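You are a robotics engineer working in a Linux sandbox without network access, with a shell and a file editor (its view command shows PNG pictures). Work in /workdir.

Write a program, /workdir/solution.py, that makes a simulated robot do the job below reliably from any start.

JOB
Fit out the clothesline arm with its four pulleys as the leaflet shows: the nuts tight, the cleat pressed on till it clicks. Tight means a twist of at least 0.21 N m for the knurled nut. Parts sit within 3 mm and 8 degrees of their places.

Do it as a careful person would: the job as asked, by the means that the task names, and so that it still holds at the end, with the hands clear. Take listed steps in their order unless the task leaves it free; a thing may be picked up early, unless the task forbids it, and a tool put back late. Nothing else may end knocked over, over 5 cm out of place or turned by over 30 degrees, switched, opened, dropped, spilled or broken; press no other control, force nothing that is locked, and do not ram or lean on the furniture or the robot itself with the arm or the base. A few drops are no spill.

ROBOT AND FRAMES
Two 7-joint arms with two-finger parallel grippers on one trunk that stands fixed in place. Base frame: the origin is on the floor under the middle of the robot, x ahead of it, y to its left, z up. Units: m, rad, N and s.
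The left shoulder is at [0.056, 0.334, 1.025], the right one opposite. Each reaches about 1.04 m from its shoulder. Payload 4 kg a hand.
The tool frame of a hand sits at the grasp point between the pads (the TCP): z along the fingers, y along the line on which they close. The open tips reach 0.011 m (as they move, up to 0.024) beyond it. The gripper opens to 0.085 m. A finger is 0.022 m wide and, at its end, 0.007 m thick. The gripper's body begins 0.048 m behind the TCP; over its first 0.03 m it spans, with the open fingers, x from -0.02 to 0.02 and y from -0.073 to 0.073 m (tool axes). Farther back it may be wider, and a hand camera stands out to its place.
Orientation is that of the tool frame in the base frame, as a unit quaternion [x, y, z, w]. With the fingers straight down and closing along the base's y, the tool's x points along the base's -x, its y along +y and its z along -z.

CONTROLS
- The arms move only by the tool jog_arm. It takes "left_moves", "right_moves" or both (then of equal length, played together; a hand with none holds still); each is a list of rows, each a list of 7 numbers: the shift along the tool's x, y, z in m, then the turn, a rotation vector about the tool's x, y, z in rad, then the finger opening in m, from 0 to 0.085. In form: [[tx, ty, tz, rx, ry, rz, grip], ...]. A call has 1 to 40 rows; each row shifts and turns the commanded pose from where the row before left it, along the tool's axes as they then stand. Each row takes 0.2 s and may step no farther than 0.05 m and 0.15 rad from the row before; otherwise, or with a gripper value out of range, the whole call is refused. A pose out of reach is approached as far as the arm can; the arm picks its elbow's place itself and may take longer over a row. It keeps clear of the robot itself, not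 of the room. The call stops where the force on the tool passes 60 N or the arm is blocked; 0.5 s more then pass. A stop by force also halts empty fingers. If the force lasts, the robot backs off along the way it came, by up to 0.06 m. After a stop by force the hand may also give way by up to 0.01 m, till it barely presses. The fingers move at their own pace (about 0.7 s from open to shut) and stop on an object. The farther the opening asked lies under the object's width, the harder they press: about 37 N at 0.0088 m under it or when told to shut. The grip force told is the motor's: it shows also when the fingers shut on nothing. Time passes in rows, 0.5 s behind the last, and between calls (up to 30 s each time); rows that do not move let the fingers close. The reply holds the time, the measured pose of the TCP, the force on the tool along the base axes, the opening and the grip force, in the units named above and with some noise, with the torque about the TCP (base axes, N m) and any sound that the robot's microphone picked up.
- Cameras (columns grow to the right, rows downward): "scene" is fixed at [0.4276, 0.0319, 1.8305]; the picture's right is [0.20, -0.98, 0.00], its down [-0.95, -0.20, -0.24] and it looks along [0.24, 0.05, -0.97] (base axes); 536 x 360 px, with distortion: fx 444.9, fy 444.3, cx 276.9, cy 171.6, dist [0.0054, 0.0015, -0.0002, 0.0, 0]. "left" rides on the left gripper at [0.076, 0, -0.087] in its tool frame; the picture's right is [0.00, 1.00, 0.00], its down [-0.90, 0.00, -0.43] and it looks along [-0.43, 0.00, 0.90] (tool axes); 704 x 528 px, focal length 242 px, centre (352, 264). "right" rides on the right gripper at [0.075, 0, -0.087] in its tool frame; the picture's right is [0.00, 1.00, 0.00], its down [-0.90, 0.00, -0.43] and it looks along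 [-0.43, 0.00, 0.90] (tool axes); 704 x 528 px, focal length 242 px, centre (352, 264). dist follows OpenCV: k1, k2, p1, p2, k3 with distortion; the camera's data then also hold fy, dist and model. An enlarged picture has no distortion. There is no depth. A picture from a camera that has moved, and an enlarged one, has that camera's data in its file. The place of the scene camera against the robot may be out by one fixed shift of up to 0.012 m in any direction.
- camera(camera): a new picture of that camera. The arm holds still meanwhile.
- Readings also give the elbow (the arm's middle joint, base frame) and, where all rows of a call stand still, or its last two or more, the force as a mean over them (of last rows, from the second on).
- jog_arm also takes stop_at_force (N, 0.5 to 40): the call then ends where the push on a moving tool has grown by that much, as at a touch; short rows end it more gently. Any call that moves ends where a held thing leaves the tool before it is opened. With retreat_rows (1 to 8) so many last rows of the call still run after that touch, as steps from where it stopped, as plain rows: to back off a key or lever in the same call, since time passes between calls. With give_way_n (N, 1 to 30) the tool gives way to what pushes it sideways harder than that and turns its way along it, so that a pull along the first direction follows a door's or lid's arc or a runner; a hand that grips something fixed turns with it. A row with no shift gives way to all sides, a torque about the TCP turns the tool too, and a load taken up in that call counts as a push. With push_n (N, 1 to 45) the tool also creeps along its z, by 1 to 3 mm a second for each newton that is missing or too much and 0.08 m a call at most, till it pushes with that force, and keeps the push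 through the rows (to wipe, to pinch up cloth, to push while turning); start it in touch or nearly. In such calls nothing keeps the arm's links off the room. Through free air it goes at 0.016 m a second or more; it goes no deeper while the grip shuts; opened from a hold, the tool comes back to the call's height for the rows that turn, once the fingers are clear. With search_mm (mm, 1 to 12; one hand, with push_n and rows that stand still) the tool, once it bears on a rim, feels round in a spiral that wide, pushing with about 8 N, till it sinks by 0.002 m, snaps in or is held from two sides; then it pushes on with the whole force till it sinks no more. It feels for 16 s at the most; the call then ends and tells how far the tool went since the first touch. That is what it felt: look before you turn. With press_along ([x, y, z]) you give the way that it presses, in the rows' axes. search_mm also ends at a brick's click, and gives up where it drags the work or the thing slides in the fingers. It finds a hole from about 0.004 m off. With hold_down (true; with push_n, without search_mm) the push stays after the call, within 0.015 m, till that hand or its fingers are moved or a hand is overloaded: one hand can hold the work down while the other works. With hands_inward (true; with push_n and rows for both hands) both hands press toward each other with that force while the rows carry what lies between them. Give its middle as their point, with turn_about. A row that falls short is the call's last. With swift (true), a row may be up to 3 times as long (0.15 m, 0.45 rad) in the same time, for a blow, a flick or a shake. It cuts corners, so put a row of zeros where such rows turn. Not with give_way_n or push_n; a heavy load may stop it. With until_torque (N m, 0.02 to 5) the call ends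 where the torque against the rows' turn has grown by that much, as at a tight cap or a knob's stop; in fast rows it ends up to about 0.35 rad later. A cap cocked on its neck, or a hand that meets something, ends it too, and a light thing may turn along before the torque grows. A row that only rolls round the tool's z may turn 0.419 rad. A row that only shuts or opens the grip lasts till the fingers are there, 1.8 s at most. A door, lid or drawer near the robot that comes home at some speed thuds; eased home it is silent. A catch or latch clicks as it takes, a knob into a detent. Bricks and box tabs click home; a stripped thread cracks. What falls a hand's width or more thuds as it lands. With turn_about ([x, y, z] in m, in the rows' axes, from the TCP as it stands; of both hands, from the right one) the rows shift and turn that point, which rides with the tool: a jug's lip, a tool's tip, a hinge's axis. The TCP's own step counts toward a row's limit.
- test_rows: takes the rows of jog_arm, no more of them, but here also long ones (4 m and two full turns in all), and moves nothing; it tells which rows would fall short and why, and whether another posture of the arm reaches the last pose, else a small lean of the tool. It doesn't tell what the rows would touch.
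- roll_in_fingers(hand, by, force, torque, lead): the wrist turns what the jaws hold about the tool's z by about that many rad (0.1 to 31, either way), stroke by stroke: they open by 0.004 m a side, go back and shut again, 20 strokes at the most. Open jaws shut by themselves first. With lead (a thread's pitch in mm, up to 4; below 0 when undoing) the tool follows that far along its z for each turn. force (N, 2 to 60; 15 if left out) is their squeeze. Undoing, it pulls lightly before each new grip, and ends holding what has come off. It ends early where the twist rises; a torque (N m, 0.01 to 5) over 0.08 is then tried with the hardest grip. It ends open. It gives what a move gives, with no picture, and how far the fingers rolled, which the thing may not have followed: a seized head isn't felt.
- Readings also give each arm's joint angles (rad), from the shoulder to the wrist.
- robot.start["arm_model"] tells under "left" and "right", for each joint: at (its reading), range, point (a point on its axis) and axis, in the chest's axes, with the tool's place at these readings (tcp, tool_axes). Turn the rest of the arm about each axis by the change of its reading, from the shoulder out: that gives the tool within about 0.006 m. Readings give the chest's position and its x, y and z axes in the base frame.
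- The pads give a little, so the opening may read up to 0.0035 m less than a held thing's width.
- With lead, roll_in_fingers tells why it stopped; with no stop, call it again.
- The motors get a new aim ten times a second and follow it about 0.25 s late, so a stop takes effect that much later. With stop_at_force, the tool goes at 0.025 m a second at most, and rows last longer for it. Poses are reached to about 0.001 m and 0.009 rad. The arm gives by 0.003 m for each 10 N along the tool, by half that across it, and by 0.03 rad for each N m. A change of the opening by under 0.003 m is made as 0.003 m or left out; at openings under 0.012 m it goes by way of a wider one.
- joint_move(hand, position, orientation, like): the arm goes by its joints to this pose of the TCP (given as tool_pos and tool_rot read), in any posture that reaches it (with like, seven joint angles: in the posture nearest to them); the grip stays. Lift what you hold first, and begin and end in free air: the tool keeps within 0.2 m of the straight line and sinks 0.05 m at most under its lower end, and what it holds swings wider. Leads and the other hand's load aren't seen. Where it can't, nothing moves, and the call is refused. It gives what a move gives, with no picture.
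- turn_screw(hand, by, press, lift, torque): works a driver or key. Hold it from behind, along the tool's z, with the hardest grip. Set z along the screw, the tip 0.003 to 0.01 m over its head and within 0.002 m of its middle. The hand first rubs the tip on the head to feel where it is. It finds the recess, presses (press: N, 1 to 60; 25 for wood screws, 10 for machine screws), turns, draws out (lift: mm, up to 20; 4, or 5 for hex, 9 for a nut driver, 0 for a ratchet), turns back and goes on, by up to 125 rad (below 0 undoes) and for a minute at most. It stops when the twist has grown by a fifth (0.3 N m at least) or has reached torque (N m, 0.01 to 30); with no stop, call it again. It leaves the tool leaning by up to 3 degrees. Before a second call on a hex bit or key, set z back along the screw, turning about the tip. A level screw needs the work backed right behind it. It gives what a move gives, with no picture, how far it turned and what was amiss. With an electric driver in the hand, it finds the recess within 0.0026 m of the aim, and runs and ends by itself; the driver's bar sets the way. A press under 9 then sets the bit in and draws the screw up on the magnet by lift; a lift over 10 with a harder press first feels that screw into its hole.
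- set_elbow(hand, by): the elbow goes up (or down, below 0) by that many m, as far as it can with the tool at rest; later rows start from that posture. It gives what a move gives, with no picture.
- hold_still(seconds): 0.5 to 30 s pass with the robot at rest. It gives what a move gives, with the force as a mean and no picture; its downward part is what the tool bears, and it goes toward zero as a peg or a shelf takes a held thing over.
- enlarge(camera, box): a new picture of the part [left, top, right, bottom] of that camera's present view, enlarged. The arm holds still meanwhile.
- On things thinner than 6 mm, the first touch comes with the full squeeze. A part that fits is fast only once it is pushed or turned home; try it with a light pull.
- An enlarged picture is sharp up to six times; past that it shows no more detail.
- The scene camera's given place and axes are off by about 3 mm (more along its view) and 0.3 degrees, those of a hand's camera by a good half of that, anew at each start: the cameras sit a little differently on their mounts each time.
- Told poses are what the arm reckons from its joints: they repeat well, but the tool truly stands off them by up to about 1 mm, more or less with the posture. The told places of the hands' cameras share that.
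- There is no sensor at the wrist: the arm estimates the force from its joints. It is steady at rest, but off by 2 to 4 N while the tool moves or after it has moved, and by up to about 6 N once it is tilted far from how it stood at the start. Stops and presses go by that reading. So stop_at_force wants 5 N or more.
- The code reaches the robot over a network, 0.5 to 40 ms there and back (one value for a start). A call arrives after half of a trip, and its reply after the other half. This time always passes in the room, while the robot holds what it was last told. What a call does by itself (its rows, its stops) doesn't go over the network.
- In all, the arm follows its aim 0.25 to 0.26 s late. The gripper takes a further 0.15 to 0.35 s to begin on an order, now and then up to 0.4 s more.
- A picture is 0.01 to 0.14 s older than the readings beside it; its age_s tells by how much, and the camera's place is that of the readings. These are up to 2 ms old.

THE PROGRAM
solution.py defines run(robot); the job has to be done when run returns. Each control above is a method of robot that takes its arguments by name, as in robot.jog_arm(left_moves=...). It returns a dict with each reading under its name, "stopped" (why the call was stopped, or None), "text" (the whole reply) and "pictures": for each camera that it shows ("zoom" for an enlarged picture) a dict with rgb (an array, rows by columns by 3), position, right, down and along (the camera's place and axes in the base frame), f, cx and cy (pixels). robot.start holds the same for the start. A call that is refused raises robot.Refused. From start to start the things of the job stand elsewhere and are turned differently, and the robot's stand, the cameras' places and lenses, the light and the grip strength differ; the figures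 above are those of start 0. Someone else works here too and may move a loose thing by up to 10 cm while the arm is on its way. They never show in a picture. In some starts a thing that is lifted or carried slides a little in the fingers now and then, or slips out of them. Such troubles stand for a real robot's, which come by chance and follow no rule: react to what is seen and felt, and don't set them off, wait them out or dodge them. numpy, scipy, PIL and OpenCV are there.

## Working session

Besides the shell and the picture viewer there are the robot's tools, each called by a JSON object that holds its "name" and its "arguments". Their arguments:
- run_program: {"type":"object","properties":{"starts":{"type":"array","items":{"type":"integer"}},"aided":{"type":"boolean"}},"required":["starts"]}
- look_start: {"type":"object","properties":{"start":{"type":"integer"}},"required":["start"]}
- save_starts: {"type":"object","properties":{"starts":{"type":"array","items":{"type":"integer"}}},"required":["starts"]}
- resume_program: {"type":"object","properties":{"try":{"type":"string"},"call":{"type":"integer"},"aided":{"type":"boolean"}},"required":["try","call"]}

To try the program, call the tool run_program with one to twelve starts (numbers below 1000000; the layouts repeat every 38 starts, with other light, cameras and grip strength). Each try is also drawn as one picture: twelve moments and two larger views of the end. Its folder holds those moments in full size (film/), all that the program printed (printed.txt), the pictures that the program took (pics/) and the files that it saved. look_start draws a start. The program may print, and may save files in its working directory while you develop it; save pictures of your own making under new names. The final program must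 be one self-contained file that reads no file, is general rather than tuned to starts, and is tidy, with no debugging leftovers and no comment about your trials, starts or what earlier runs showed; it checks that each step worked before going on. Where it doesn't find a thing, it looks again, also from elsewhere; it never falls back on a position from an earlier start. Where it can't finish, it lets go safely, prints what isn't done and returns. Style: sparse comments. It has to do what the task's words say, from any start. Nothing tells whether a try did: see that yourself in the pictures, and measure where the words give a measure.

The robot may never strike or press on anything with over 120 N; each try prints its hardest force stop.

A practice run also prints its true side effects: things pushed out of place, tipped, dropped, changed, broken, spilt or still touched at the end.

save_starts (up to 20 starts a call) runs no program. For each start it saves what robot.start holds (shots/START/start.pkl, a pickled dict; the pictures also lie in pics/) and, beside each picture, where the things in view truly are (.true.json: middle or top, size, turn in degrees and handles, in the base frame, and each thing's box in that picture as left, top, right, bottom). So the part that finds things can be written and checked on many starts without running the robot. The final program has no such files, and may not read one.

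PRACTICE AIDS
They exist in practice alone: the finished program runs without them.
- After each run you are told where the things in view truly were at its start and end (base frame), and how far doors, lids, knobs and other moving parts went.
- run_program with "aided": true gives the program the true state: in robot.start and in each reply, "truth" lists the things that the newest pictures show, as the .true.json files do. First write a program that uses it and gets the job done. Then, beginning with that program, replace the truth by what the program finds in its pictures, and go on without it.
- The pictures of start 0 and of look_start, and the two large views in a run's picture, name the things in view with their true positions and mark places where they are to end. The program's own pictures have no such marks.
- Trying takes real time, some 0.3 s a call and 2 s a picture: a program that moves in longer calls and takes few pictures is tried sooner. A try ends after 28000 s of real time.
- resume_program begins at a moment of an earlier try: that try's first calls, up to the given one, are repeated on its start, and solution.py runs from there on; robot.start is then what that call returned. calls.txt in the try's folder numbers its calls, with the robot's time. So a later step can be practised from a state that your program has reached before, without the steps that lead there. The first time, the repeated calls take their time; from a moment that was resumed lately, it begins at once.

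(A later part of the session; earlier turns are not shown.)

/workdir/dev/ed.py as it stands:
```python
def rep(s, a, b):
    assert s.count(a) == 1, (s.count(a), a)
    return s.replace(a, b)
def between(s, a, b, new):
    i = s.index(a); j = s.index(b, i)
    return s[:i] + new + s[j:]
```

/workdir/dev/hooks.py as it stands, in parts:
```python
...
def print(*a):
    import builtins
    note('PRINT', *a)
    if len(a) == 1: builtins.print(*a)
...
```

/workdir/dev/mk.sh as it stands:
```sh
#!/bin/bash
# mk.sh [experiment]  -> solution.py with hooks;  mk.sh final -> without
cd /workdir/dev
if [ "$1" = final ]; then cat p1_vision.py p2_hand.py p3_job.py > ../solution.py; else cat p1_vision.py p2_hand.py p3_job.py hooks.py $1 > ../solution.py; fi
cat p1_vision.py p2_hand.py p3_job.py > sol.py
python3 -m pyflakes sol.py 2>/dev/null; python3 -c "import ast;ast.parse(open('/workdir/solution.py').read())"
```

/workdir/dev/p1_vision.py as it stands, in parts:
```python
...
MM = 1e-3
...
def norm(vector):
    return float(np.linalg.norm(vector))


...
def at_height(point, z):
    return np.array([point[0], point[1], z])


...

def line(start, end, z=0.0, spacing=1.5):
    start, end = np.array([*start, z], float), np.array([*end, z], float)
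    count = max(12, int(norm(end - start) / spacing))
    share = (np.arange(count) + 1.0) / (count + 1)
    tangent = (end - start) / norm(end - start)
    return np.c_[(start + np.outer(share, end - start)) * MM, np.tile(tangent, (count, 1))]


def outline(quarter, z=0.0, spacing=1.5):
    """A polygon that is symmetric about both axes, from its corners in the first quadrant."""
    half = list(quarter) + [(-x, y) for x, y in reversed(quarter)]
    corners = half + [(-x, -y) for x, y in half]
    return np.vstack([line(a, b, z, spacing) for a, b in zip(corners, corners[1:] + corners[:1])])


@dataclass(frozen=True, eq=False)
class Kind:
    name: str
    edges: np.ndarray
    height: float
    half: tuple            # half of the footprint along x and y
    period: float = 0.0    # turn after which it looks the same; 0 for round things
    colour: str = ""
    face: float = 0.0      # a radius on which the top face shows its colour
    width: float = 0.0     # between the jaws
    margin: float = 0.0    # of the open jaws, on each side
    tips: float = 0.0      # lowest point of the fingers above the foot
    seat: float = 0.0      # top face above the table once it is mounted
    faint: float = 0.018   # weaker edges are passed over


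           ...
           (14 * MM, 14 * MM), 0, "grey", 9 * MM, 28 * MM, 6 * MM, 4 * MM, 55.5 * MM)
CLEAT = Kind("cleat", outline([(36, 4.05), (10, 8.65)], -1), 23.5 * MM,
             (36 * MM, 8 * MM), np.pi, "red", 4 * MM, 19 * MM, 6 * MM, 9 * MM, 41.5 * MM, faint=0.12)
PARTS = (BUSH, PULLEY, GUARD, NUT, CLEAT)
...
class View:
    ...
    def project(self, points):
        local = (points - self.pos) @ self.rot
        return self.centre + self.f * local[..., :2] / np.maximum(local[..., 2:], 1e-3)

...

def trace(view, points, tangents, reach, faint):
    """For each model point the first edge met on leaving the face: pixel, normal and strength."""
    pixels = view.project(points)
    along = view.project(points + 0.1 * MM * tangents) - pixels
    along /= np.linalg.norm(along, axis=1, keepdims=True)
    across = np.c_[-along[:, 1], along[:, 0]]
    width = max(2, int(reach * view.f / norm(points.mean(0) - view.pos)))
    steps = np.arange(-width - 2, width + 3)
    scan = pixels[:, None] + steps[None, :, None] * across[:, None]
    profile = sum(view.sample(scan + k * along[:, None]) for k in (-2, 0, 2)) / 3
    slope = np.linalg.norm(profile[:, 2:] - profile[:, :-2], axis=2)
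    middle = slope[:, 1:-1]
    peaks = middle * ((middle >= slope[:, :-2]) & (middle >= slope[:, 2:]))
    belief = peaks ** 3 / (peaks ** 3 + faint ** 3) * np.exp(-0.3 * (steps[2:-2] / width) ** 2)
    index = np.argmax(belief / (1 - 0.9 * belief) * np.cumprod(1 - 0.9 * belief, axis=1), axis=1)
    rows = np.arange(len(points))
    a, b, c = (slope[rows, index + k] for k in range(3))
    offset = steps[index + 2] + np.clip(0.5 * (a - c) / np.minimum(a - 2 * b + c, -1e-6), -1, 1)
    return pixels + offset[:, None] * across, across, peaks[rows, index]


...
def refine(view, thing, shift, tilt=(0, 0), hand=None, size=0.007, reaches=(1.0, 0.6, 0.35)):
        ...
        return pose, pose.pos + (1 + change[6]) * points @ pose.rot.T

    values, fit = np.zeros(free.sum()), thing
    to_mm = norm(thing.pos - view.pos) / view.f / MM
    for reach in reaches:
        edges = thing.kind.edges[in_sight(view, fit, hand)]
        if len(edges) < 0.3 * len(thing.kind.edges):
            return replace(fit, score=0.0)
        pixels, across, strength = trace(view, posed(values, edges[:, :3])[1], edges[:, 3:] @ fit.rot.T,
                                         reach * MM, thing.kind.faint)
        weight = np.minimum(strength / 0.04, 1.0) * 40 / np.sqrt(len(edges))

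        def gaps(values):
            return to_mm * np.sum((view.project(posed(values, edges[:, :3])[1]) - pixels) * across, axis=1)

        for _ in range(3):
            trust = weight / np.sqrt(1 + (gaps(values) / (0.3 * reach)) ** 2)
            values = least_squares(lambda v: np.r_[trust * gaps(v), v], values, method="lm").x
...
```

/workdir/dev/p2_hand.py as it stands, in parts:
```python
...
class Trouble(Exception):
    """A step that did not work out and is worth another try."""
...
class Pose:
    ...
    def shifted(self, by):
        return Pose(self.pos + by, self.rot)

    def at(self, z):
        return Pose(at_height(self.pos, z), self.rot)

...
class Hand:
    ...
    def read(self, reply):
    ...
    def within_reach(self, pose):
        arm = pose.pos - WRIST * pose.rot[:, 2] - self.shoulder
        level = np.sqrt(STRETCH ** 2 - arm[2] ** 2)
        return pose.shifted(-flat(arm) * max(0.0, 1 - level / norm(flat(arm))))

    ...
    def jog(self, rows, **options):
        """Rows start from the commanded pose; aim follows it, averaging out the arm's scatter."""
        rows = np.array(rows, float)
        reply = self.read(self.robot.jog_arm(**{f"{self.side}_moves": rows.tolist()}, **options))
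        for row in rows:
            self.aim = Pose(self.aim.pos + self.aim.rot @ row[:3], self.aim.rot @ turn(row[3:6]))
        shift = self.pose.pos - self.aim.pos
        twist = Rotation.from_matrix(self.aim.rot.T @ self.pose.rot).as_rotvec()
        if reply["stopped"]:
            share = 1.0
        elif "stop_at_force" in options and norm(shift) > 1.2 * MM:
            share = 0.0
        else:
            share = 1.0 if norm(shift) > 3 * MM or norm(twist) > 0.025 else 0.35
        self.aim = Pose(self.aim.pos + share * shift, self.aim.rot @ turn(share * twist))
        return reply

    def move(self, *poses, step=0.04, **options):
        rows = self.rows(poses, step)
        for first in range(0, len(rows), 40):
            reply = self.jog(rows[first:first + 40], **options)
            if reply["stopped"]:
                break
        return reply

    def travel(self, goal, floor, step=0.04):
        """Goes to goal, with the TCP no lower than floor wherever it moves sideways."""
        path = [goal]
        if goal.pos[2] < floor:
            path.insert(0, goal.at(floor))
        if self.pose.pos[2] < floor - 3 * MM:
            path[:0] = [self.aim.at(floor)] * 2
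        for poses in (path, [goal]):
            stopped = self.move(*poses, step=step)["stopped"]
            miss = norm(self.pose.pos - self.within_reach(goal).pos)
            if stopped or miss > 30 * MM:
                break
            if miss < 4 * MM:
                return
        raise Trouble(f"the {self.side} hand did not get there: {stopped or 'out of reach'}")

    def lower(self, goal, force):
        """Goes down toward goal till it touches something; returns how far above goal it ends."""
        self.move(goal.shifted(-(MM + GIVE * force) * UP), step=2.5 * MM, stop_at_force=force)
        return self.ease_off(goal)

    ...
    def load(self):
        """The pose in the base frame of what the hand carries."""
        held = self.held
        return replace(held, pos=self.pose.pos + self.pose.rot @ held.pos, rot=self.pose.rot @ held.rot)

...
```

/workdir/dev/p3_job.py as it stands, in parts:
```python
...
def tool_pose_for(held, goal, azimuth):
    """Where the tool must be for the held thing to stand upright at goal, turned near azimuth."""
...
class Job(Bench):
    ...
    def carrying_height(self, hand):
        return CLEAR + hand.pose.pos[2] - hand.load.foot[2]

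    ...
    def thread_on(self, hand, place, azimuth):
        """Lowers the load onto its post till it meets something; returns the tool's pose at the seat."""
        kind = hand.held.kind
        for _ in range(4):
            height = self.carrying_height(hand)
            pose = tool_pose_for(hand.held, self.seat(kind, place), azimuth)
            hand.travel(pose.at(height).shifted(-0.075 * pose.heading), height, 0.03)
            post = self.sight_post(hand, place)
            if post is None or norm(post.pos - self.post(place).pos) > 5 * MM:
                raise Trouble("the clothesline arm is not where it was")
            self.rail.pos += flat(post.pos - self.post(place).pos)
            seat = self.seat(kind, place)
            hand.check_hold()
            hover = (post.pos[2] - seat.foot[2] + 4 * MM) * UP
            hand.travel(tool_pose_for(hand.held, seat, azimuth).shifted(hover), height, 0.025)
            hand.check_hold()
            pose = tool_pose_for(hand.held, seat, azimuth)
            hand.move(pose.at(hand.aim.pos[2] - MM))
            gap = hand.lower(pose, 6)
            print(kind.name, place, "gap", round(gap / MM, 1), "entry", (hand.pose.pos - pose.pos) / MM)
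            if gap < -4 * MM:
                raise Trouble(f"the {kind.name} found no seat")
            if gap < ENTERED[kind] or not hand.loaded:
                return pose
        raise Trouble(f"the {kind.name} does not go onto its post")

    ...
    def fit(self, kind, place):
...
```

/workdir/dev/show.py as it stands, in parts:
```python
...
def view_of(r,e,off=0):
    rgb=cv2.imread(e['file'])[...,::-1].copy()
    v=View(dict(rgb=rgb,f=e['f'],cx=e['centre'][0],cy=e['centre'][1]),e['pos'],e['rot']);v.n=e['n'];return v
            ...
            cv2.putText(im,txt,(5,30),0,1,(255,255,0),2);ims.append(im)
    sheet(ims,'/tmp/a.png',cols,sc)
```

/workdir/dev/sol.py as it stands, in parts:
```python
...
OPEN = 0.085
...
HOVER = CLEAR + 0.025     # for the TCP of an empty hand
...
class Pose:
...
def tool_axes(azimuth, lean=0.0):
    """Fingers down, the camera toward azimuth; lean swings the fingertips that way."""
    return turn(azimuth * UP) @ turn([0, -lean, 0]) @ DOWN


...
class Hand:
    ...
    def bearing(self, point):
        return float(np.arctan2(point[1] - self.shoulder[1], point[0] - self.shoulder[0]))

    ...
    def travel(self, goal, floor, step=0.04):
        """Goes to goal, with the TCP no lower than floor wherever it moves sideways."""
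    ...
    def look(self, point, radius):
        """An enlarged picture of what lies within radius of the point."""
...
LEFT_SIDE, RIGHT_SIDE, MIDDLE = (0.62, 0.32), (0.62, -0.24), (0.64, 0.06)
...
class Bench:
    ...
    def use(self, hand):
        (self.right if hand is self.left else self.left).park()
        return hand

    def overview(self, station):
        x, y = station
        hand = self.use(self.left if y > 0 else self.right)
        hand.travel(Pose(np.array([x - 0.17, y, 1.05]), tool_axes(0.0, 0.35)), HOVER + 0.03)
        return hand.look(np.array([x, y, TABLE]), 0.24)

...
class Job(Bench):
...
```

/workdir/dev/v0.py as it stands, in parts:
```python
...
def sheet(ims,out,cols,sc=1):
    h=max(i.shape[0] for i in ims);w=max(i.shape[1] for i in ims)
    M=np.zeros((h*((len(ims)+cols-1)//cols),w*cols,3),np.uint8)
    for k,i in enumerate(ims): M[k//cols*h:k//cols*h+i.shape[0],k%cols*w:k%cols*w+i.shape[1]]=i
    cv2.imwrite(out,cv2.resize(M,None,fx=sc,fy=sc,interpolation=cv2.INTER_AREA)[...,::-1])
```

```bash
cd /workdir/dev; cat > /tmp/e.py <<'E'
import sys; sys.path.insert(0,'/workdir/dev')
from ed import *
s=open('p1_vision.py').read()
s=rep(s,'''    faint: float = 0.018   # weaker edges are passed over
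''','')
s=rep(s,"def trace(view, points, tangents, reach, faint):","def trace(view, points, tangents, reach):")
s=rep(s,"(peaks ** 3 + faint ** 3)","(peaks ** 3 + 0.018 ** 3)")
s=rep(s,'''edges[:, 3:] @ fit.rot.T,
                                         reach * MM, thing.kind.faint)''','''edges[:, 3:] @ fit.rot.T, reach * MM)''')
s=rep(s,'''CLEAT = Kind("cleat", outline([(36, 4.05), (10, 8.65)], -1), 23.5 * MM,
             (36 * MM, 8 * MM), np.pi, "red", 4 * MM, 19 * MM, 6 * MM, 9 * MM, 41.5 * MM, faint=0.12)''','''CLEAT = Kind("cleat", outline([(36, 4), (10, 8)]), 23.5 * MM,
             (36 * MM, 8 * MM), np.pi, "red", 4 * MM, 19 * MM, 6 * MM, 9 * MM, 41.5 * MM)''')
s=rep(s,"count = max(12, int(","count = max(20, int(")
open('p1_vision.py','w').write(s)

s=open('p2_hand.py').read()
s=between(s,'''        for poses in (path, [goal]):''','''    def lower(''','''        stopped = self.move(*path, step=step)["stopped"]
        if stopped or norm(self.pose.pos - self.within_reach(goal).pos) > 5 * MM:
            raise Trouble(f"the {self.side} hand did not get there: {stopped or 'out of reach'}")

''')
s=rep(s,'''        shift = self.pose.pos - self.aim.pos
        twist''','''        if not (options or reply["stopped"]) and norm(self.pose.pos - self.aim.pos) > 2 * MM:
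            self.read(self.robot.hold_still(seconds=0.5))
        shift = self.pose.pos - self.aim.pos
        twist''')
open('p2_hand.py','w').write(s)

s=open('p3_job.py').read()
s=rep(s,'''        for _ in range(4):
            height = self.carrying_height(hand)''','''        for aside in np.array([0, 0.8, -0.8, 0, 1.6, -1.6]) * MM:
            height = self.carrying_height(hand)''')
s=rep(s,'''            pose = tool_pose_for(hand.held, seat, azimuth)
            hand.move(pose.at(''','''            pose = tool_pose_for(hand.held, seat, azimuth).shifted(aside * pose.heading)
            hand.move(pose.at(''')
open('p3_job.py','w').write(s)
E
python3 /tmp/e.py; ./mk.sh; cat > t20.py <<'E'
from show import *
# plan views of fallen parts, for measuring
ims=[]
for run,n,c,z in (('022_start8',92,(487,175),24),('022_start5',63,(720,-234),8),('022_start8',111,(470,278),10),('022_start5',159,(596,-82),14),('022_start2',72,(565,-194),18),('022_start12',72,(567,-53),16),('022_start0',110,(654,55),16),('022_start2',54,(585,-275),20)):
    r,log=load(run);e=[e for e in log if e['what']=='view' and e['n']==n][0];v=view_of(r,e)
    g=np.arange(-45,45,0.2)
    P=np.stack(np.broadcast_arrays(c[0]-g[:,None],c[1]-g[None],740.+z),-1)*MM
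    px=v.project(P).astype(np.float32)
    im=cv2.remap(v.rgb,px[...,0],px[...,1],cv2.INTER_CUBIC)
    im[25::50,25::50]=(255,255,0);im[26::50,25::50]=(255,255,0);im[25::50,26::50]=(255,255,0)
    cv2.putText(im,str((v.pos*1e3-(*c,740+z)).round()),(5,20),0,.6,(255,255,0),1)
    ims.append(im)
sheet(ims,'/tmp/a.png',4,1) if 0 else cv2.imwrite('/tmp/a.png',np.vstack([np.hstack(ims[:4]),np.hstack(ims[4:])])[...,::-1])
E
python3 t20.py
```

```text
(no output)
```

View /tmp/a.png

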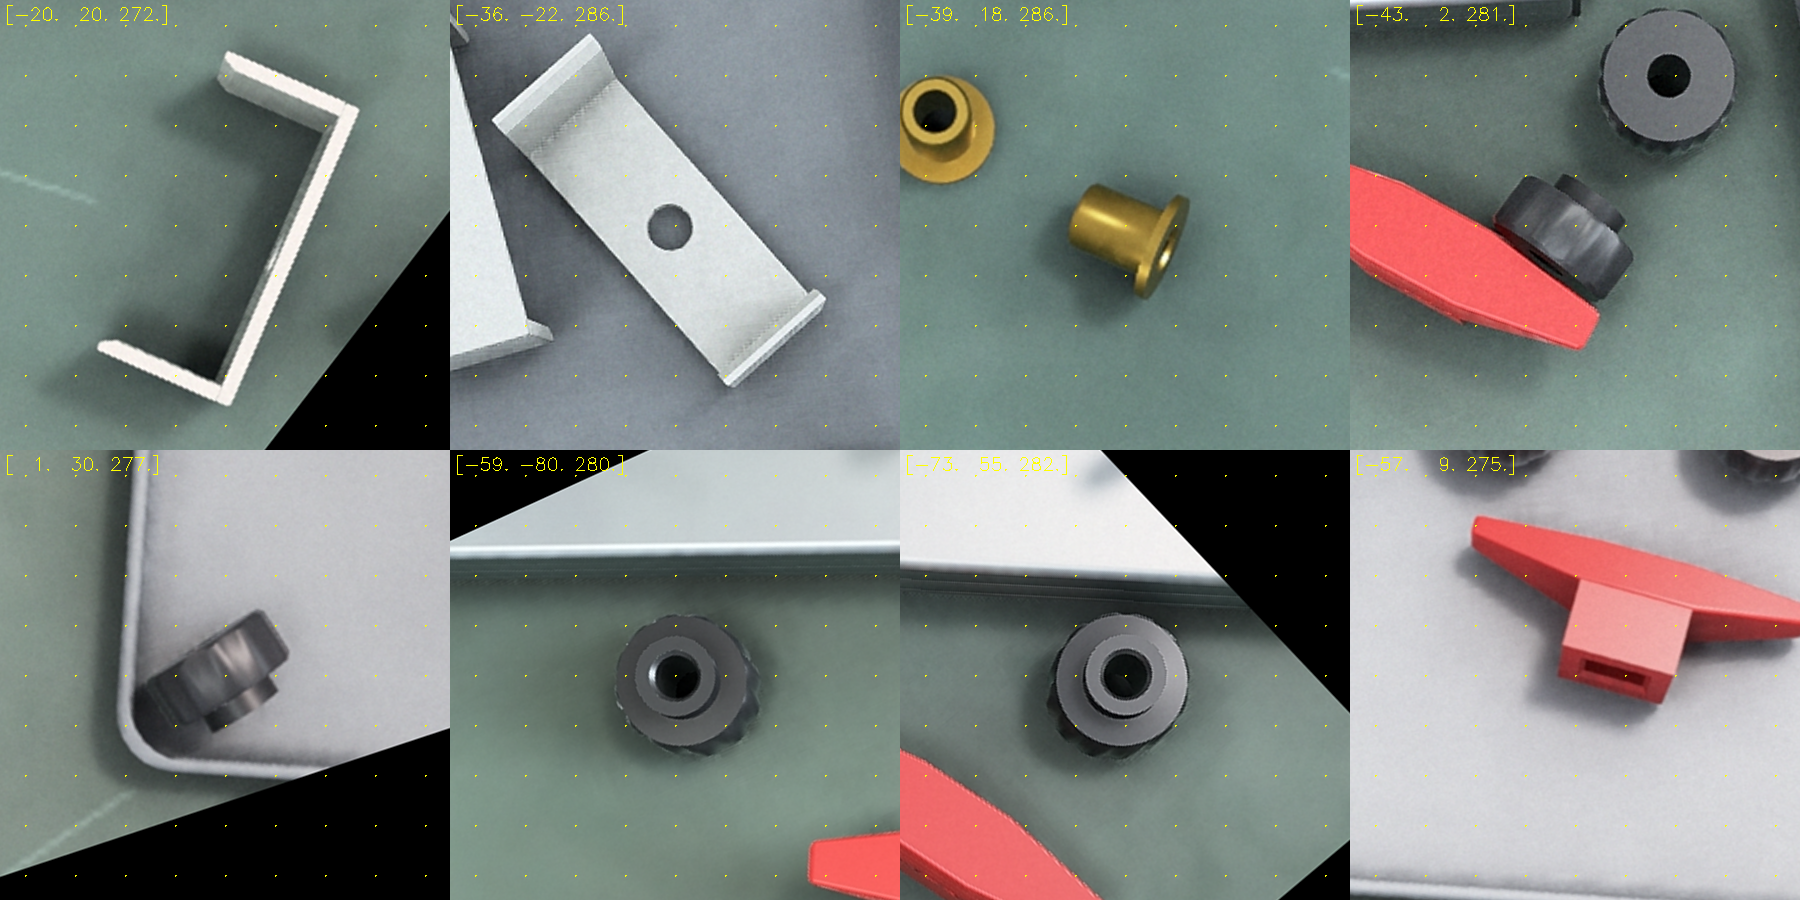

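```bash
cd /workdir/dev; cat > /tmp/e.py <<'E'
import sys; sys.path.insert(0,'/workdir/dev')
from ed import *
s=open('p1_vision.py').read()
s=between(s,'def line(','@dataclass(frozen','''def line(start, end, z, spacing, least):
    start, end = np.array([*start, z], float), np.array([*end, z], float)
    count = max(least, int(norm(end - start) / spacing))
    share = (np.arange(count) + 1.0) / (count + 1)
    tangent = (end - start) / norm(end - start)
    return np.c_[(start + np.outer(share, end - start)) * MM, np.tile(tangent, (count, 1))]


def path(corners, z=0.0, spacing=1.5, least=2):
    return np.vstack([line(a, b, z, spacing, least) for a, b in zip(corners, corners[1:])])


def mirrored(corners, z=0.0):
    """A path and its image across the x axis."""
    return np.vstack([path(corners, z), path([(x, -y) for x, y in corners], z)])


def outline(quarter, z=0.0, spacing=1.5, least=4):
    """A polygon that is symmetric about both axes, from its corners in the first quadrant."""
    half = list(quarter) + [(-x, y) for x, y in reversed(quarter)]
    return path(half + [(-x, -y) for x, y in half] + half[:1], z, spacing, least)


''')
s=rep(s,'outline([(36, 4), (10, 8)]), 23.5','outline([(36, 4), (10, 8)], least=20), 23.5')
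open('p1_vision.py','w').write(s)
E
python3 /tmp/e.py
cat > x12.py <<'E'
def exp(robot):
    import builtins
    robot.start = dict(robot.start)
    robot.start['pictures'] = {s: dict(f=242., cx=352., cy=264., rgb=np.zeros((528, 704, 3), np.uint8)) for s in ('left', 'right')}
    job = Job(robot)
    for h in job.hands: h.grip = min(OPEN, h.width)
    odd = []
    for station in (LEFT_SIDE, MIDDLE, RIGHT_SIDE):
        job.overview(station)
        for t in SPY.truth:
            c = np.array(t['centre'])
            if t['tilt'] > 5 and all(norm(c - o[1]) > 0.004 for o in odd): odd.append((t['name'], c, t['tilt']))
    for name, c, tilt in odd:
        hand = job.use(min(job.hands, key=lambda h: norm(c - h.shoulder)))
        ns = []
        for side in (-1, 1):
            pose = Pose(at_height(c, HOVER + 0.02), tool_axes(hand.bearing(c), 0.2))
            hand.travel(pose.shifted(-0.06 * pose.heading + side * 0.035 * pose.rot[:, 1]), HOVER + 0.02)
            ns.append(hand.look(c, 0.06).n)
        builtins.print((name.split()[-1], [int(x * 1e3) for x in c], tilt, ns), end=',')
DEV = exp
E
./mk.sh x12.py
```

```text
(no output)
```

{"name": "resume_program", "arguments": {"try": "022_start4", "call": 174, "aided": true}}

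```text
start 4: the program ran to its end; ended at 332 s after 39 calls; force stops 0; side effects: none; picture: runs/024_start4/film.png
truly, at the start (base frame, m): clothesline arm middle [0.679, 0.052, 0.77], turned -93.0 degrees; pulley bush middle [0.553, 0.451, 0.753], turned -90.0 degrees; line pulley middle [0.709, 0.42, 0.751], turned -90.0 degrees; line guard middle [0.723, -0.211, 0.758], turned -92.0 degrees; pulley bush middle [0.553, 0.397, 0.753], turned -90.0 degrees; line pulley middle [0.709, 0.32, 0.751], turned -90.0 degrees; line guard middle [0.721, -0.265, 0.758], turned -92.0 degrees; pulley bush middle [0.553, 0.343, 0.753], turned -90.0 degrees; line pulley middle [0.623, 0.42, 0.751], turned -90.0 degrees; line guard middle [0.719, -0.319, 0.758], turned -92.0 degrees; pulley bush middle [0.553, 0.289, 0.753], turned -90.0 degrees; line pulley middle [0.623, 0.32, 0.751], turned -90.0 degrees; line guard middle [0.718, -0.373, 0.758], turned -92.0 degrees; knurled nut middle [0.64, -0.209, 0.752], turned -92.0 degrees; knurled nut middle [0.638, -0.263, 0.752], turned -92.0 degrees; knurled nut middle [0.636, -0.317, 0.752], turned -92.0 degrees
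truly, at the end (base frame, m): clothesline arm middle [0.679, 0.052, 0.77], turned -93.0 degrees; pulley bush middle [0.578, 0.221, 0.75], turned -94.0 degrees; line pulley middle [0.709, 0.42, 0.751], turned -90.0 degrees; line guard middle [0.747, -0.021, 0.754], turned -1.0 degrees; pulley bush middle [0.566, 0.287, 0.752], turned 151.0 degrees; line pulley middle [0.661, 0.213, 0.784], turned -91.0 degrees; line guard middle [0.589, -0.018, 0.752], turned 35.0 degrees; pulley bush middle [0.553, 0.343, 0.753], turned -94.0 degrees; line pulley middle [0.623, 0.42, 0.751], turned -90.0 degrees; line guard middle [0.735, -0.324, 0.756], turned -106.0 degrees; pulley bush middle [0.552, 0.29, 0.753], turned -89.0 degrees; line pulley middle [0.623, 0.32, 0.751], turned -90.0 degrees; line guard middle [0.676, -0.276, 0.758], turned 99.0 degrees; knurled nut middle [0.548, 0.042, 0.748], turned -157.0 degrees; knurled nut middle [0.634, -0.226, 0.752], turned -93.0 degrees; knurled nut middle [0.585, -0.207, 0.752], turned -68.0 degrees
('guard', [747, -21, 754], 180, [10, 12]),('bush', [566, 287, 752], 102, [15, 17]),('pulley', [661, 213, 784], 54, [19, 21]),('guard', [589, -18, 752], 90, [24, 26]),('guard', [735, -324, 756], 90, [28, 30]),('guard', [676, -276, 758], 180, [33, 35]),('nut', [585, -207, 752], 180, [37, 39]),
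```

{"name": "resume_program", "arguments": {"try": "022_start0", "call": 198, "aided": true}}

```text
start 0: the program ran to its end; ended at 368 s after 42 calls; force stops 0; side effects: none; picture: runs/025_start0/film.png
truly, at the start (base frame, m): clothesline arm middle [0.703, 0.079, 0.77], turned -93.0 degrees; pulley bush middle [0.613, 0.486, 0.753], turned -86.0 degrees; line pulley middle [0.771, 0.467, 0.751], turned -86.0 degrees; line guard middle [0.731, -0.159, 0.758], turned -85.0 degrees; pulley bush middle [0.617, 0.432, 0.753], turned -86.0 degrees; line pulley middle [0.778, 0.367, 0.751], turned -86.0 degrees; line guard middle [0.735, -0.213, 0.758], turned -85.0 degrees; pulley bush middle [0.621, 0.378, 0.753], turned -86.0 degrees; line pulley middle [0.685, 0.46, 0.751], turned -86.0 degrees; line guard middle [0.739, -0.267, 0.758], turned -85.0 degrees; pulley bush middle [0.625, 0.324, 0.753], turned -86.0 degrees; line pulley middle [0.692, 0.361, 0.751], turned -86.0 degrees; line guard middle [0.744, -0.32, 0.758], turned -85.0 degrees; knurled nut middle [0.648, -0.166, 0.752], turned -85.0 degrees; knurled nut middle [0.652, -0.219, 0.752], turned -85.0 degrees; knurled nut middle [0.657, -0.273, 0.752], turned -85.0 degrees
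truly, at the end (base frame, m): clothesline arm middle [0.703, 0.079, 0.77], turned -93.0 degrees; pulley bush middle [0.616, 0.196, 0.75], turned -60.0 degrees; line pulley middle [0.771, 0.467, 0.751], turned -86.0 degrees; line guard middle [0.7, -0.165, 0.758], turned 110.0 degrees; pulley bush middle [0.603, 0.321, 0.753], turned -43.0 degrees; line pulley middle [0.778, 0.367, 0.751], turned -86.0 degrees; line guard middle [0.731, -0.227, 0.756], turned -100.0 degrees; pulley bush middle [0.615, 0.228, 0.75], turned -40.0 degrees; line pulley middle [0.656, 0.323, 0.762], turned -86.0 degrees; line guard middle [0.654, -0.132, 0.77], turned 166.0 degrees; pulley bush middle [0.625, 0.324, 0.753], turned -86.0 degrees; line pulley middle [0.693, 0.361, 0.751], turned -86.0 degrees; line guard middle [0.67, -0.119, 0.754], turned 91.0 degrees; knurled nut middle [0.64, -0.158, 0.752], turned -74.0 degrees; knurled nut middle [0.652, -0.22, 0.752], turned -91.0 degrees; knurled nut middle [0.654, 0.055, 0.748], turned 175.0 degrees
('guard', [700, -165, 758], 180, [9, 11]),('bush', [603, 321, 753], 101, [14, 16]),('guard', [731, -227, 756], 90, [20, 22]),('pulley', [656, 323, 762], 25, [26, 28]),('guard', [654, -132, 770], 158, [31, 33]),('guard', [670, -119, 754], 180, [35, 37]),('nut', [654, 55, 748], 180, [40, 42]),
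```

{"name": "resume_program", "arguments": {"try": "022_start2", "call": 178, "aided": true}}

```text
start 2: the program ran to its end; ended at 306 s after 8 calls; force stops 0; side effects: none; picture: runs/026_start2/film.png
truly, at the start (base frame, m): clothesline arm middle [0.68, 0.046, 0.77], turned -86.0 degrees; pulley bush middle [0.553, 0.454, 0.753], turned -93.0 degrees; line pulley middle [0.708, 0.416, 0.751], turned -93.0 degrees; line guard middle [0.729, -0.214, 0.758], turned -94.0 degrees; pulley bush middle [0.551, 0.4, 0.753], turned -93.0 degrees; line pulley middle [0.703, 0.316, 0.751], turned -93.0 degrees; line guard middle [0.725, -0.268, 0.758], turned -94.0 degrees; pulley bush middle [0.548, 0.346, 0.753], turned -93.0 degrees; line pulley middle [0.622, 0.42, 0.751], turned -93.0 degrees; line guard middle [0.721, -0.322, 0.758], turned -94.0 degrees; pulley bush middle [0.546, 0.292, 0.753], turned -93.0 degrees; line pulley middle [0.617, 0.32, 0.751], turned -93.0 degrees; line guard middle [0.718, -0.376, 0.758], turned -94.0 degrees; knurled nut middle [0.646, -0.208, 0.752], turned -94.0 degrees; knurled nut middle [0.642, -0.262, 0.752], turned -94.0 degrees; knurled nut middle [0.639, -0.316, 0.752], turned -94.0 degrees
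truly, at the end (base frame, m):
```

{"name": "resume_program", "arguments": {"try": "022_start8", "call": 178, "aided": true}}

```text
start 8: the program ran to its end; ended at 299 s after 7 calls; force stops 0; side effects: none; picture: runs/027_start8/film.png
truly, at the start (base frame, m): clothesline arm middle [0.593, 0.145, 0.77], turned -85.0 degrees; pulley bush middle [0.464, 0.551, 0.753], turned -89.0 degrees; line pulley middle [0.62, 0.521, 0.751], turned -89.0 degrees; line guard middle [0.6, -0.109, 0.758], turned -90.0 degrees; pulley bush middle [0.464, 0.497, 0.753], turned -89.0 degrees; line pulley middle [0.621, 0.421, 0.751], turned -89.0 degrees; line guard middle [0.6, -0.163, 0.758], turned -90.0 degrees; pulley bush middle [0.465, 0.443, 0.753], turned -89.0 degrees; line pulley middle [0.534, 0.52, 0.751], turned -89.0 degrees; line guard middle [0.6, -0.217, 0.758], turned -90.0 degrees; pulley bush middle [0.465, 0.389, 0.753], turned -89.0 degrees; line pulley middle [0.535, 0.42, 0.751], turned -89.0 degrees; line guard middle [0.6, -0.271, 0.758], turned -90.0 degrees; knurled nut middle [0.517, -0.109, 0.752], turned -90.0 degrees; knurled nut middle [0.517, -0.163, 0.752], turned -90.0 degrees; knurled nut middle [0.517, -0.217, 0.752], turned -90.0 degrees
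truly, at the end (base frame, m):
```

```bash
cd /workdir/dev; wc -l p1_vision.py p2_hand.py p3_job.py; cat mk.sh; cat p1_vision.py
```

```text
  355 p1_vision.py
  318 p2_hand.py
  530 p3_job.py
 1203 total
#!/bin/bash
# mk.sh [experiment]  -> solution.py with hooks;  mk.sh final -> without
cd /workdir/dev
if [ "$1" = final ]; then cat p1_vision.py p2_hand.py p3_job.py > ../solution.py; else cat p1_vision.py p2_hand.py p3_job.py hooks.py $1 > ../solution.py; fi
cat p1_vision.py p2_hand.py p3_job.py > sol.py
python3 -m pyflakes sol.py 2>/dev/null; python3 -c "import ast;ast.parse(open('/workdir/solution.py').read())"
"""Fits out the clothesline arm: bushes, pulleys, guards, knurled nuts, then the cleat.

The clothesline arm is called the rail here, to tell it from the robot's arms. A thing's
pose is that of the middle of its top face; the jaws close along its y axis.
"""
import re
from contextlib import suppress
from dataclasses import dataclass, replace

import cv2
import numpy as np
from scipy.optimize import least_squares
from scipy.spatial.transform import Rotation

MM = 1e-3
UP = np.array([0.0, 0.0, 1.0])
TABLE = 0.740
TRAY_FLOOR = 0.744


def wrap(angle, period=2 * np.pi):
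    return (angle + period / 2) % period - period / 2


def turn(vector):
    return Rotation.from_rotvec(vector).as_matrix()


def norm(vector):
    return float(np.linalg.norm(vector))


def flat(vector):
    return np.array([vector[0], vector[1], 0.0])


def at_height(point, z):
    return np.array([point[0], point[1], z])


# ---------------------------------------------------------------- shapes

def ring(radius, z=0.0, count=48):
    """Edge samples as rows of point and tangent, with the face to their left; sizes in mm."""
    a = np.arange(count) * 2 * np.pi / count
    points = np.c_[radius * np.cos(a), radius * np.sin(a), np.full(count, z)]
    return np.c_[points * MM, -np.sin(a), np.cos(a), np.zeros(count)]


def hole(radius):
    return ring(radius) * (1, 1, 1, -1, -1, 1)


def line(start, end, z, spacing, least):
    start, end = np.array([*start, z], float), np.array([*end, z], float)
    count = max(least, int(norm(end - start) / spacing))
    share = (np.arange(count) + 1.0) / (count + 1)
    tangent = (end - start) / norm(end - start)
    return np.c_[(start + np.outer(share, end - start)) * MM, np.tile(tangent, (count, 1))]


def path(corners, z=0.0, spacing=1.5, least=2):
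    return np.vstack([line(a, b, z, spacing, least) for a, b in zip(corners, corners[1:])])


def mirrored(corners, z=0.0):
    """A path and its image across the x axis."""
    return np.vstack([path(corners, z), path([(x, -y) for x, y in corners], z)])


def outline(quarter, z=0.0, spacing=1.5, least=4):
    """A polygon that is symmetric about both axes, from its corners in the first quadrant."""
    half = list(quarter) + [(-x, y) for x, y in reversed(quarter)]
    return path(half + [(-x, -y) for x, y in half] + half[:1], z, spacing, least)


@dataclass(frozen=True, eq=False)
class Kind:
    name: str
    edges: np.ndarray
    height: float
    half: tuple            # half of the footprint along x and y
    period: float = 0.0    # turn after which it looks the same; 0 for round things
    colour: str = ""
    face: float = 0.0      # a radius on which the top face shows its colour
    width: float = 0.0     # between the jaws
    margin: float = 0.0    # of the open jaws, on each side
    tips: float = 0.0      # lowest point of the fingers above the foot
    seat: float = 0.0      # top face above the table once it is mounted


BUSH = Kind("bush", np.vstack([hole(4.35), ring(6.2), ring(11, -17)]), 19 * MM,
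            (11 * MM, 11 * MM), 0, "brass", 5.3 * MM, 14 * MM, 8 * MM, 4 * MM, 37 * MM)
PULLEY = Kind("pulley", np.vstack([hole(8.35), ring(26, count=96)]), 15 * MM,
              (27 * MM, 27 * MM), 0, "green", 17 * MM, 54 * MM, 5 * MM, 1.5 * MM, 35 * MM)
GUARD = Kind("guard", np.vstack([hole(4.6), outline([(12, 32.5)])]), 29 * MM,
             (12 * MM, 32.5 * MM), np.pi, "grey", 8 * MM, 65 * MM, 4 * MM, 13 * MM, 39.5 * MM)
NUT = Kind("nut", np.vstack([hole(4.35), ring(13.1)]), 16 * MM,
           (14 * MM, 14 * MM), 0, "grey", 9 * MM, 28 * MM, 6 * MM, 4 * MM, 55.5 * MM)
CLEAT = Kind("cleat", outline([(36, 4), (10, 8)], least=20), 23.5 * MM,
             (36 * MM, 8 * MM), np.pi, "red", 4 * MM, 19 * MM, 6 * MM, 9 * MM, 41.5 * MM)
PARTS = (BUSH, PULLEY, GUARD, NUT, CLEAT)

STUD = Kind("stud", np.vstack([ring(3), ring(4, -1)]), 47 * MM, (4 * MM, 4 * MM),
            width=8 * MM, margin=10 * MM, tips=21 * MM)
PEG = Kind("peg", np.vstack([outline([(3, 5)], 0, 0.5), outline([(4, 6)], -2, 0.5)]), 30 * MM,
           (4 * MM, 6 * MM), np.pi)
TRAY = Kind("tray", outline([(120, 110)], 0, 4), 12 * MM, (120 * MM, 110 * MM), np.pi)

# The rail's origin is the foot of the stud next to the wall plate; x points to its free end.
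PLACES = np.array([0, 80, 160, 240, 295]) * MM
TUBE = Kind("tube", outline([(182, 28.5)], 0, 2), 18 * MM, (182 * MM, 29 * MM), np.pi)
TUBE_MIDDLE = 130 * MM


@dataclass(eq=False)
class Thing:
    kind: Kind
    pos: np.ndarray
    rot: np.ndarray
    score: float = 0.0

    @property
    def yaw(self):
        return float(np.arctan2(self.rot[1, 0], self.rot[0, 0]))

    @property
    def foot(self):
        return self.pos - self.kind.height * self.rot[:, 2]

    def point(self, x=0.0, y=0.0, z=0.0):
        return self.pos + self.rot @ (x, y, z)

    def distance(self, points):
        """From the block or cylinder that the thing fills down to the table; below 0 within."""
        local = (points - self.pos) @ self.rot
        if self.kind.period:
            out = np.abs(local[..., :2]) - self.kind.half
            side = np.linalg.norm(np.maximum(out, 0), axis=-1) + np.minimum(out.max(axis=-1), 0)
        else:
            side = np.linalg.norm(local[..., :2], axis=-1) - self.kind.half[0]
        return np.maximum(side, local[..., 2])


def upright(kind, pos, yaw=0.0, score=0.0):
    return Thing(kind, np.array(pos, float), turn(yaw * UP), score)


def block(top, half, yaw):
    return upright(Kind("block", None, top[2] - TABLE, half, np.pi), top, yaw)


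# ---------------------------------------------------------------- vision

WIDE = (2.0, 1.4, 1.0, 0.6, 0.35)     # how far from the model edges are sought, in mm, round by round


class View:
    """A picture with the pose of the camera; the columns of rot are right, down and along."""

    def __init__(self, picture, pos, rot):
        self.rgb = picture["rgb"]
        self.image = cv2.GaussianBlur(np.sqrt(self.rgb.astype(np.float32) / 255 + 0.01), (0, 0), 0.9)
        self.pos, self.rot = pos, rot
        self.f, self.centre = picture["f"], np.array([picture["cx"], picture["cy"]])
        self.size = np.array(self.rgb.shape[1::-1])

    def project(self, points):
        local = (points - self.pos) @ self.rot
        return self.centre + self.f * local[..., :2] / np.maximum(local[..., 2:], 1e-3)

    def inside(self, pixels, border=3):
        return np.all((pixels > border) & (pixels < self.size - 1 - border), axis=-1)

    def sample(self, pixels):
        pixels = np.clip(pixels, -5, 5000).astype(np.float32)
        return cv2.remap(self.image, pixels[..., 0], pixels[..., 1], cv2.INTER_LINEAR,
                         borderMode=cv2.BORDER_REPLICATE)

    def colour(self, points):
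        return np.median(self.sample(self.project(points)[None])[0] ** 2, axis=0)

    def slopes(self, corner, shape, cell, z):
        """Edges on the level z as complex numbers of twice their direction, cell by cell."""
        x, y = (corner[i] + cell * np.arange(shape[i]) for i in (0, 1))
        pixels = self.project(np.stack(np.broadcast_arrays(x[:, None], y[None], z), -1))
        plan = self.sample(pixels)
        slope = (cv2.Sobel(plan, cv2.CV_32F, 0, 1) + 1j * cv2.Sobel(plan, cv2.CV_32F, 1, 0)) / 8
        seen = self.inside(pixels)
        return (slope ** 2).sum(2) * seen, seen


def match(view, kind, centre, span, cell, yaws=(0.0,), count=1):
    """The best upright poses within span of centre, by how well the picture's edges agree."""
    pad = int(np.linalg.norm(kind.edges[:, :2], axis=1).max() / cell) + 2
    cells = (np.broadcast_to(span, 2) / cell).astype(int)
    shape = [cv2.getOptimalDFTSize(int(n)) for n in 2 * (cells + pad) + 1]
    corner = centre[:2] - (cells + pad) * cell
    levels = np.unique(kind.edges[:, 2])
    spectra = []
    for z in levels:
        field = view.slopes(corner, shape, cell, centre[2] + z)[0]
        strength = np.sqrt(np.abs(field))
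        field = field / (strength * (strength + 0.02) + 1e-9)
        spectra.append(np.fft.fft2(field.astype(np.complex64)))
    best = np.full(2 * cells + 1, -1.0)
    best_yaw = np.zeros(best.shape)
    for yaw in yaws:
        total = 0
        for z, spectrum in zip(levels, spectra):
            edges = kind.edges[kind.edges[:, 2] == z]
            points = (edges[:, 0] + 1j * edges[:, 1]) * np.exp(1j * yaw) / cell
            pattern = np.zeros(shape, np.complex64)
            np.add.at(pattern, (np.rint(points.real).astype(int), np.rint(points.imag).astype(int)),
                      -((edges[:, 3] + 1j * edges[:, 4]) * np.exp(1j * yaw)) ** 2)
            total = total + spectrum * np.conj(np.fft.fft2(pattern))
        score = np.fft.ifft2(total).real[pad:, pad:][:best.shape[0], :best.shape[1]] / len(kind.edges)
        best_yaw[score > best] = yaw
        best = np.maximum(best, score)
    found, apart = [], max(2, int(min(kind.half) / cell))
    for _ in range(count):
        i, j = np.unravel_index(best.argmax(), best.shape)
        pos = [*(corner + cell * (np.array([i, j]) + pad)), centre[2]]
        found.append(upright(kind, pos, best_yaw[i, j], float(best[i, j])))
        best[max(0, i - apart):i + apart + 1, max(0, j - apart):j + apart + 1] = -1
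    return found


def right_colour(view, thing):
    kind = thing.kind
    face = view.colour(thing.pos + ring(kind.face / MM)[:, :3] @ thing.rot.T)
    bore = view.colour(thing.pos + ring(2.5)[:, :3] @ thing.rot.T)
    red, green, blue = face
    brass = red > 0.9 * green > 0.6 * red and (red > 1.5 * blue or bore[0] > 2 * bore[2])
    return {"brass": brass,
            "green": green > 1.25 * red and green > 1.1 * blue,
            "red": red > 1.2 * green and red > 1.2 * blue and green < 1.4 * blue,
            "grey": face.max() < 1.4 * face.min() and bore.sum() < 0.85 * face.sum() and not brass}[kind.colour]


def trace(view, points, tangents, reach):
    """For each model point the first edge met on leaving the face: pixel, normal and strength."""
    pixels = view.project(points)
    along = view.project(points + 0.1 * MM * tangents) - pixels
    along /= np.linalg.norm(along, axis=1, keepdims=True)
    across = np.c_[-along[:, 1], along[:, 0]]
    width = max(2, int(reach * view.f / norm(points.mean(0) - view.pos)))
    steps = np.arange(-width - 2, width + 3)
    scan = pixels[:, None] + steps[None, :, None] * across[:, None]
    profile = sum(view.sample(scan + k * along[:, None]) for k in (-2, 0, 2)) / 3
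    slope = np.linalg.norm(profile[:, 2:] - profile[:, :-2], axis=2)
    middle = slope[:, 1:-1]
    peaks = middle * ((middle >= slope[:, :-2]) & (middle >= slope[:, 2:]))
    belief = peaks ** 3 / (peaks ** 3 + 0.018 ** 3) * np.exp(-0.3 * (steps[2:-2] / width) ** 2)
    index = np.argmax(belief / (1 - 0.9 * belief) * np.cumprod(1 - 0.9 * belief, axis=1), axis=1)
    rows = np.arange(len(points))
    a, b, c = (slope[rows, index + k] for k in range(3))
    offset = steps[index + 2] + np.clip(0.5 * (a - c) / np.minimum(a - 2 * b + c, -1e-6), -1, 1)
    return pixels + offset[:, None] * across, across, peaks[rows, index]


def in_sight(view, thing, hand):
    """Which edge samples neither the thing itself nor the fingers hide."""
    points = thing.pos + thing.kind.edges[:, :3] @ thing.rot.T
    rays = points[:, None] + np.linspace(0.004, 0.5, 60)[None, :, None] * (view.pos - points)[:, None]
    seen = view.inside(view.project(points), 6)
    if thing.kind in (BUSH, STUD, PEG):
        local = (rays - thing.pos) @ thing.rot
        core = {BUSH: 7.3, STUD: 3.0, PEG: 3.0}[thing.kind] * MM
        seen &= ~np.any((np.hypot(local[..., 0], local[..., 1]) < core) & (local[..., 2] < -0.3 * MM), axis=1)
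    if hand is not None:
        seen &= ~np.any(hand.covers(rays), axis=1)
    return seen


def refine(view, thing, shift, tilt=(0, 0), hand=None, size=0.007, reaches=(1.0, 0.6, 0.35)):
    """Fits the thing's edges to the picture.

    shift (mm) and tilt (rad) tell how far the pose may be off along and about the thing's
    axes, size how far its apparent size may be. The result's score is the share of its edges
    that the picture bears out.
    """
    loose = np.array([*np.multiply(shift, MM), *tilt, 0.03 if thing.kind.period else 0, size])
    free = loose > 0

    def posed(values, points):
        change = np.zeros(7)
        change[free] = values * loose[free]
        pose = Thing(thing.kind, thing.pos + thing.rot @ change[:3], thing.rot @ turn(change[3:6]))
        return pose, pose.pos + (1 + change[6]) * points @ pose.rot.T

    values, fit = np.zeros(free.sum()), thing
    to_mm = norm(thing.pos - view.pos) / view.f / MM
    for reach in reaches:
        edges = thing.kind.edges[in_sight(view, fit, hand)]
        if len(edges) < 0.3 * len(thing.kind.edges):
            return replace(fit, score=0.0)
        pixels, across, strength = trace(view, posed(values, edges[:, :3])[1], edges[:, 3:] @ fit.rot.T, reach * MM)
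        weight = np.minimum(strength / 0.04, 1.0) * 40 / np.sqrt(len(edges))

        def gaps(values):
            return to_mm * np.sum((view.project(posed(values, edges[:, :3])[1]) - pixels) * across, axis=1)

        for _ in range(3):
            trust = weight / np.sqrt(1 + (gaps(values) / (0.3 * reach)) ** 2)
            values = least_squares(lambda v: np.r_[trust * gaps(v), v], values, method="lm").x
        fit = posed(values, edges[:, :3])[0]
    close = np.abs(gaps(values)) < max(0.2, 0.8 * to_mm)
    fit.score = float(np.mean(close & (strength > 0.018)))
    return fit


def locate(view, thing, span, hand=None, swing=0.2):
    """The upright thing's exact pose, if it lies within span of where it is thought to be."""
    kind = thing.kind
    yaws = thing.yaw + (np.arange(-swing, swing + 0.01, 0.05) if kind.period else np.zeros(1))
    small = max(kind.half) < 10 * MM
    rough = match(view, kind, thing.pos, span, (0.25 if small else 0.5) * MM, yaws)[0]
    if small:
        return refine(view, rough, (1, 1, 0), hand=hand, size=0.03, reaches=(0.5, 0.35))
    return refine(view, rough, (2, 2, 0.5), hand=hand)


def all_yaws(kind, step):
    return np.arange(0, kind.period, step) if kind.period else (0.0,)


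def scan_parts(view, centre, span):
    """The upright parts in a picture from high up."""
    found = []
    for kind in PARTS:
        top = at_height(centre, TRAY_FLOOR + kind.height)
        found += [thing for thing in match(view, kind, top, span, MM, all_yaws(kind, np.radians(4)), count=12)
                  if thing.score > 0.5 and right_colour(view, thing)]
    parts = []
    for thing in sorted(found, key=lambda thing: -thing.score):
        if all(other.distance(thing.foot) > 0.5 * min(thing.kind.half) for other in parts):
            parts.append(thing)
    return parts


def scan_rail(view, centre, span, before=None):
    """The likeliest poses of the rail, each turned as it was before or else as its studs show."""
    posts = np.array([(x + dx * MM, dy * MM, z * MM) for x in PLACES[:4] for z in range(4, 31, 2)
                      for dx, dy in ((0, 0), (3, 0), (-3, 0), (0, 3), (0, -3))]).reshape(-1, 5, 3)

    def merit(rail):
        if before is not None:
            return np.cos(rail.yaw - before.yaw)
        return view.sample(view.project(rail.pos + posts @ rail.rot.T)).std(axis=1).mean()

    top = at_height(centre, TABLE + TUBE.height)
    tubes = match(view, TUBE, top, span, 2 * MM, all_yaws(TUBE, np.radians(1)), count=2)
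    return [max((upright(TUBE, tube.point(-side * TUBE_MIDDLE), tube.yaw + (side < 0) * np.pi, tube.score)
                 for side in (1, -1)), key=merit) for tube in tubes if tube.score > 0.35]
```

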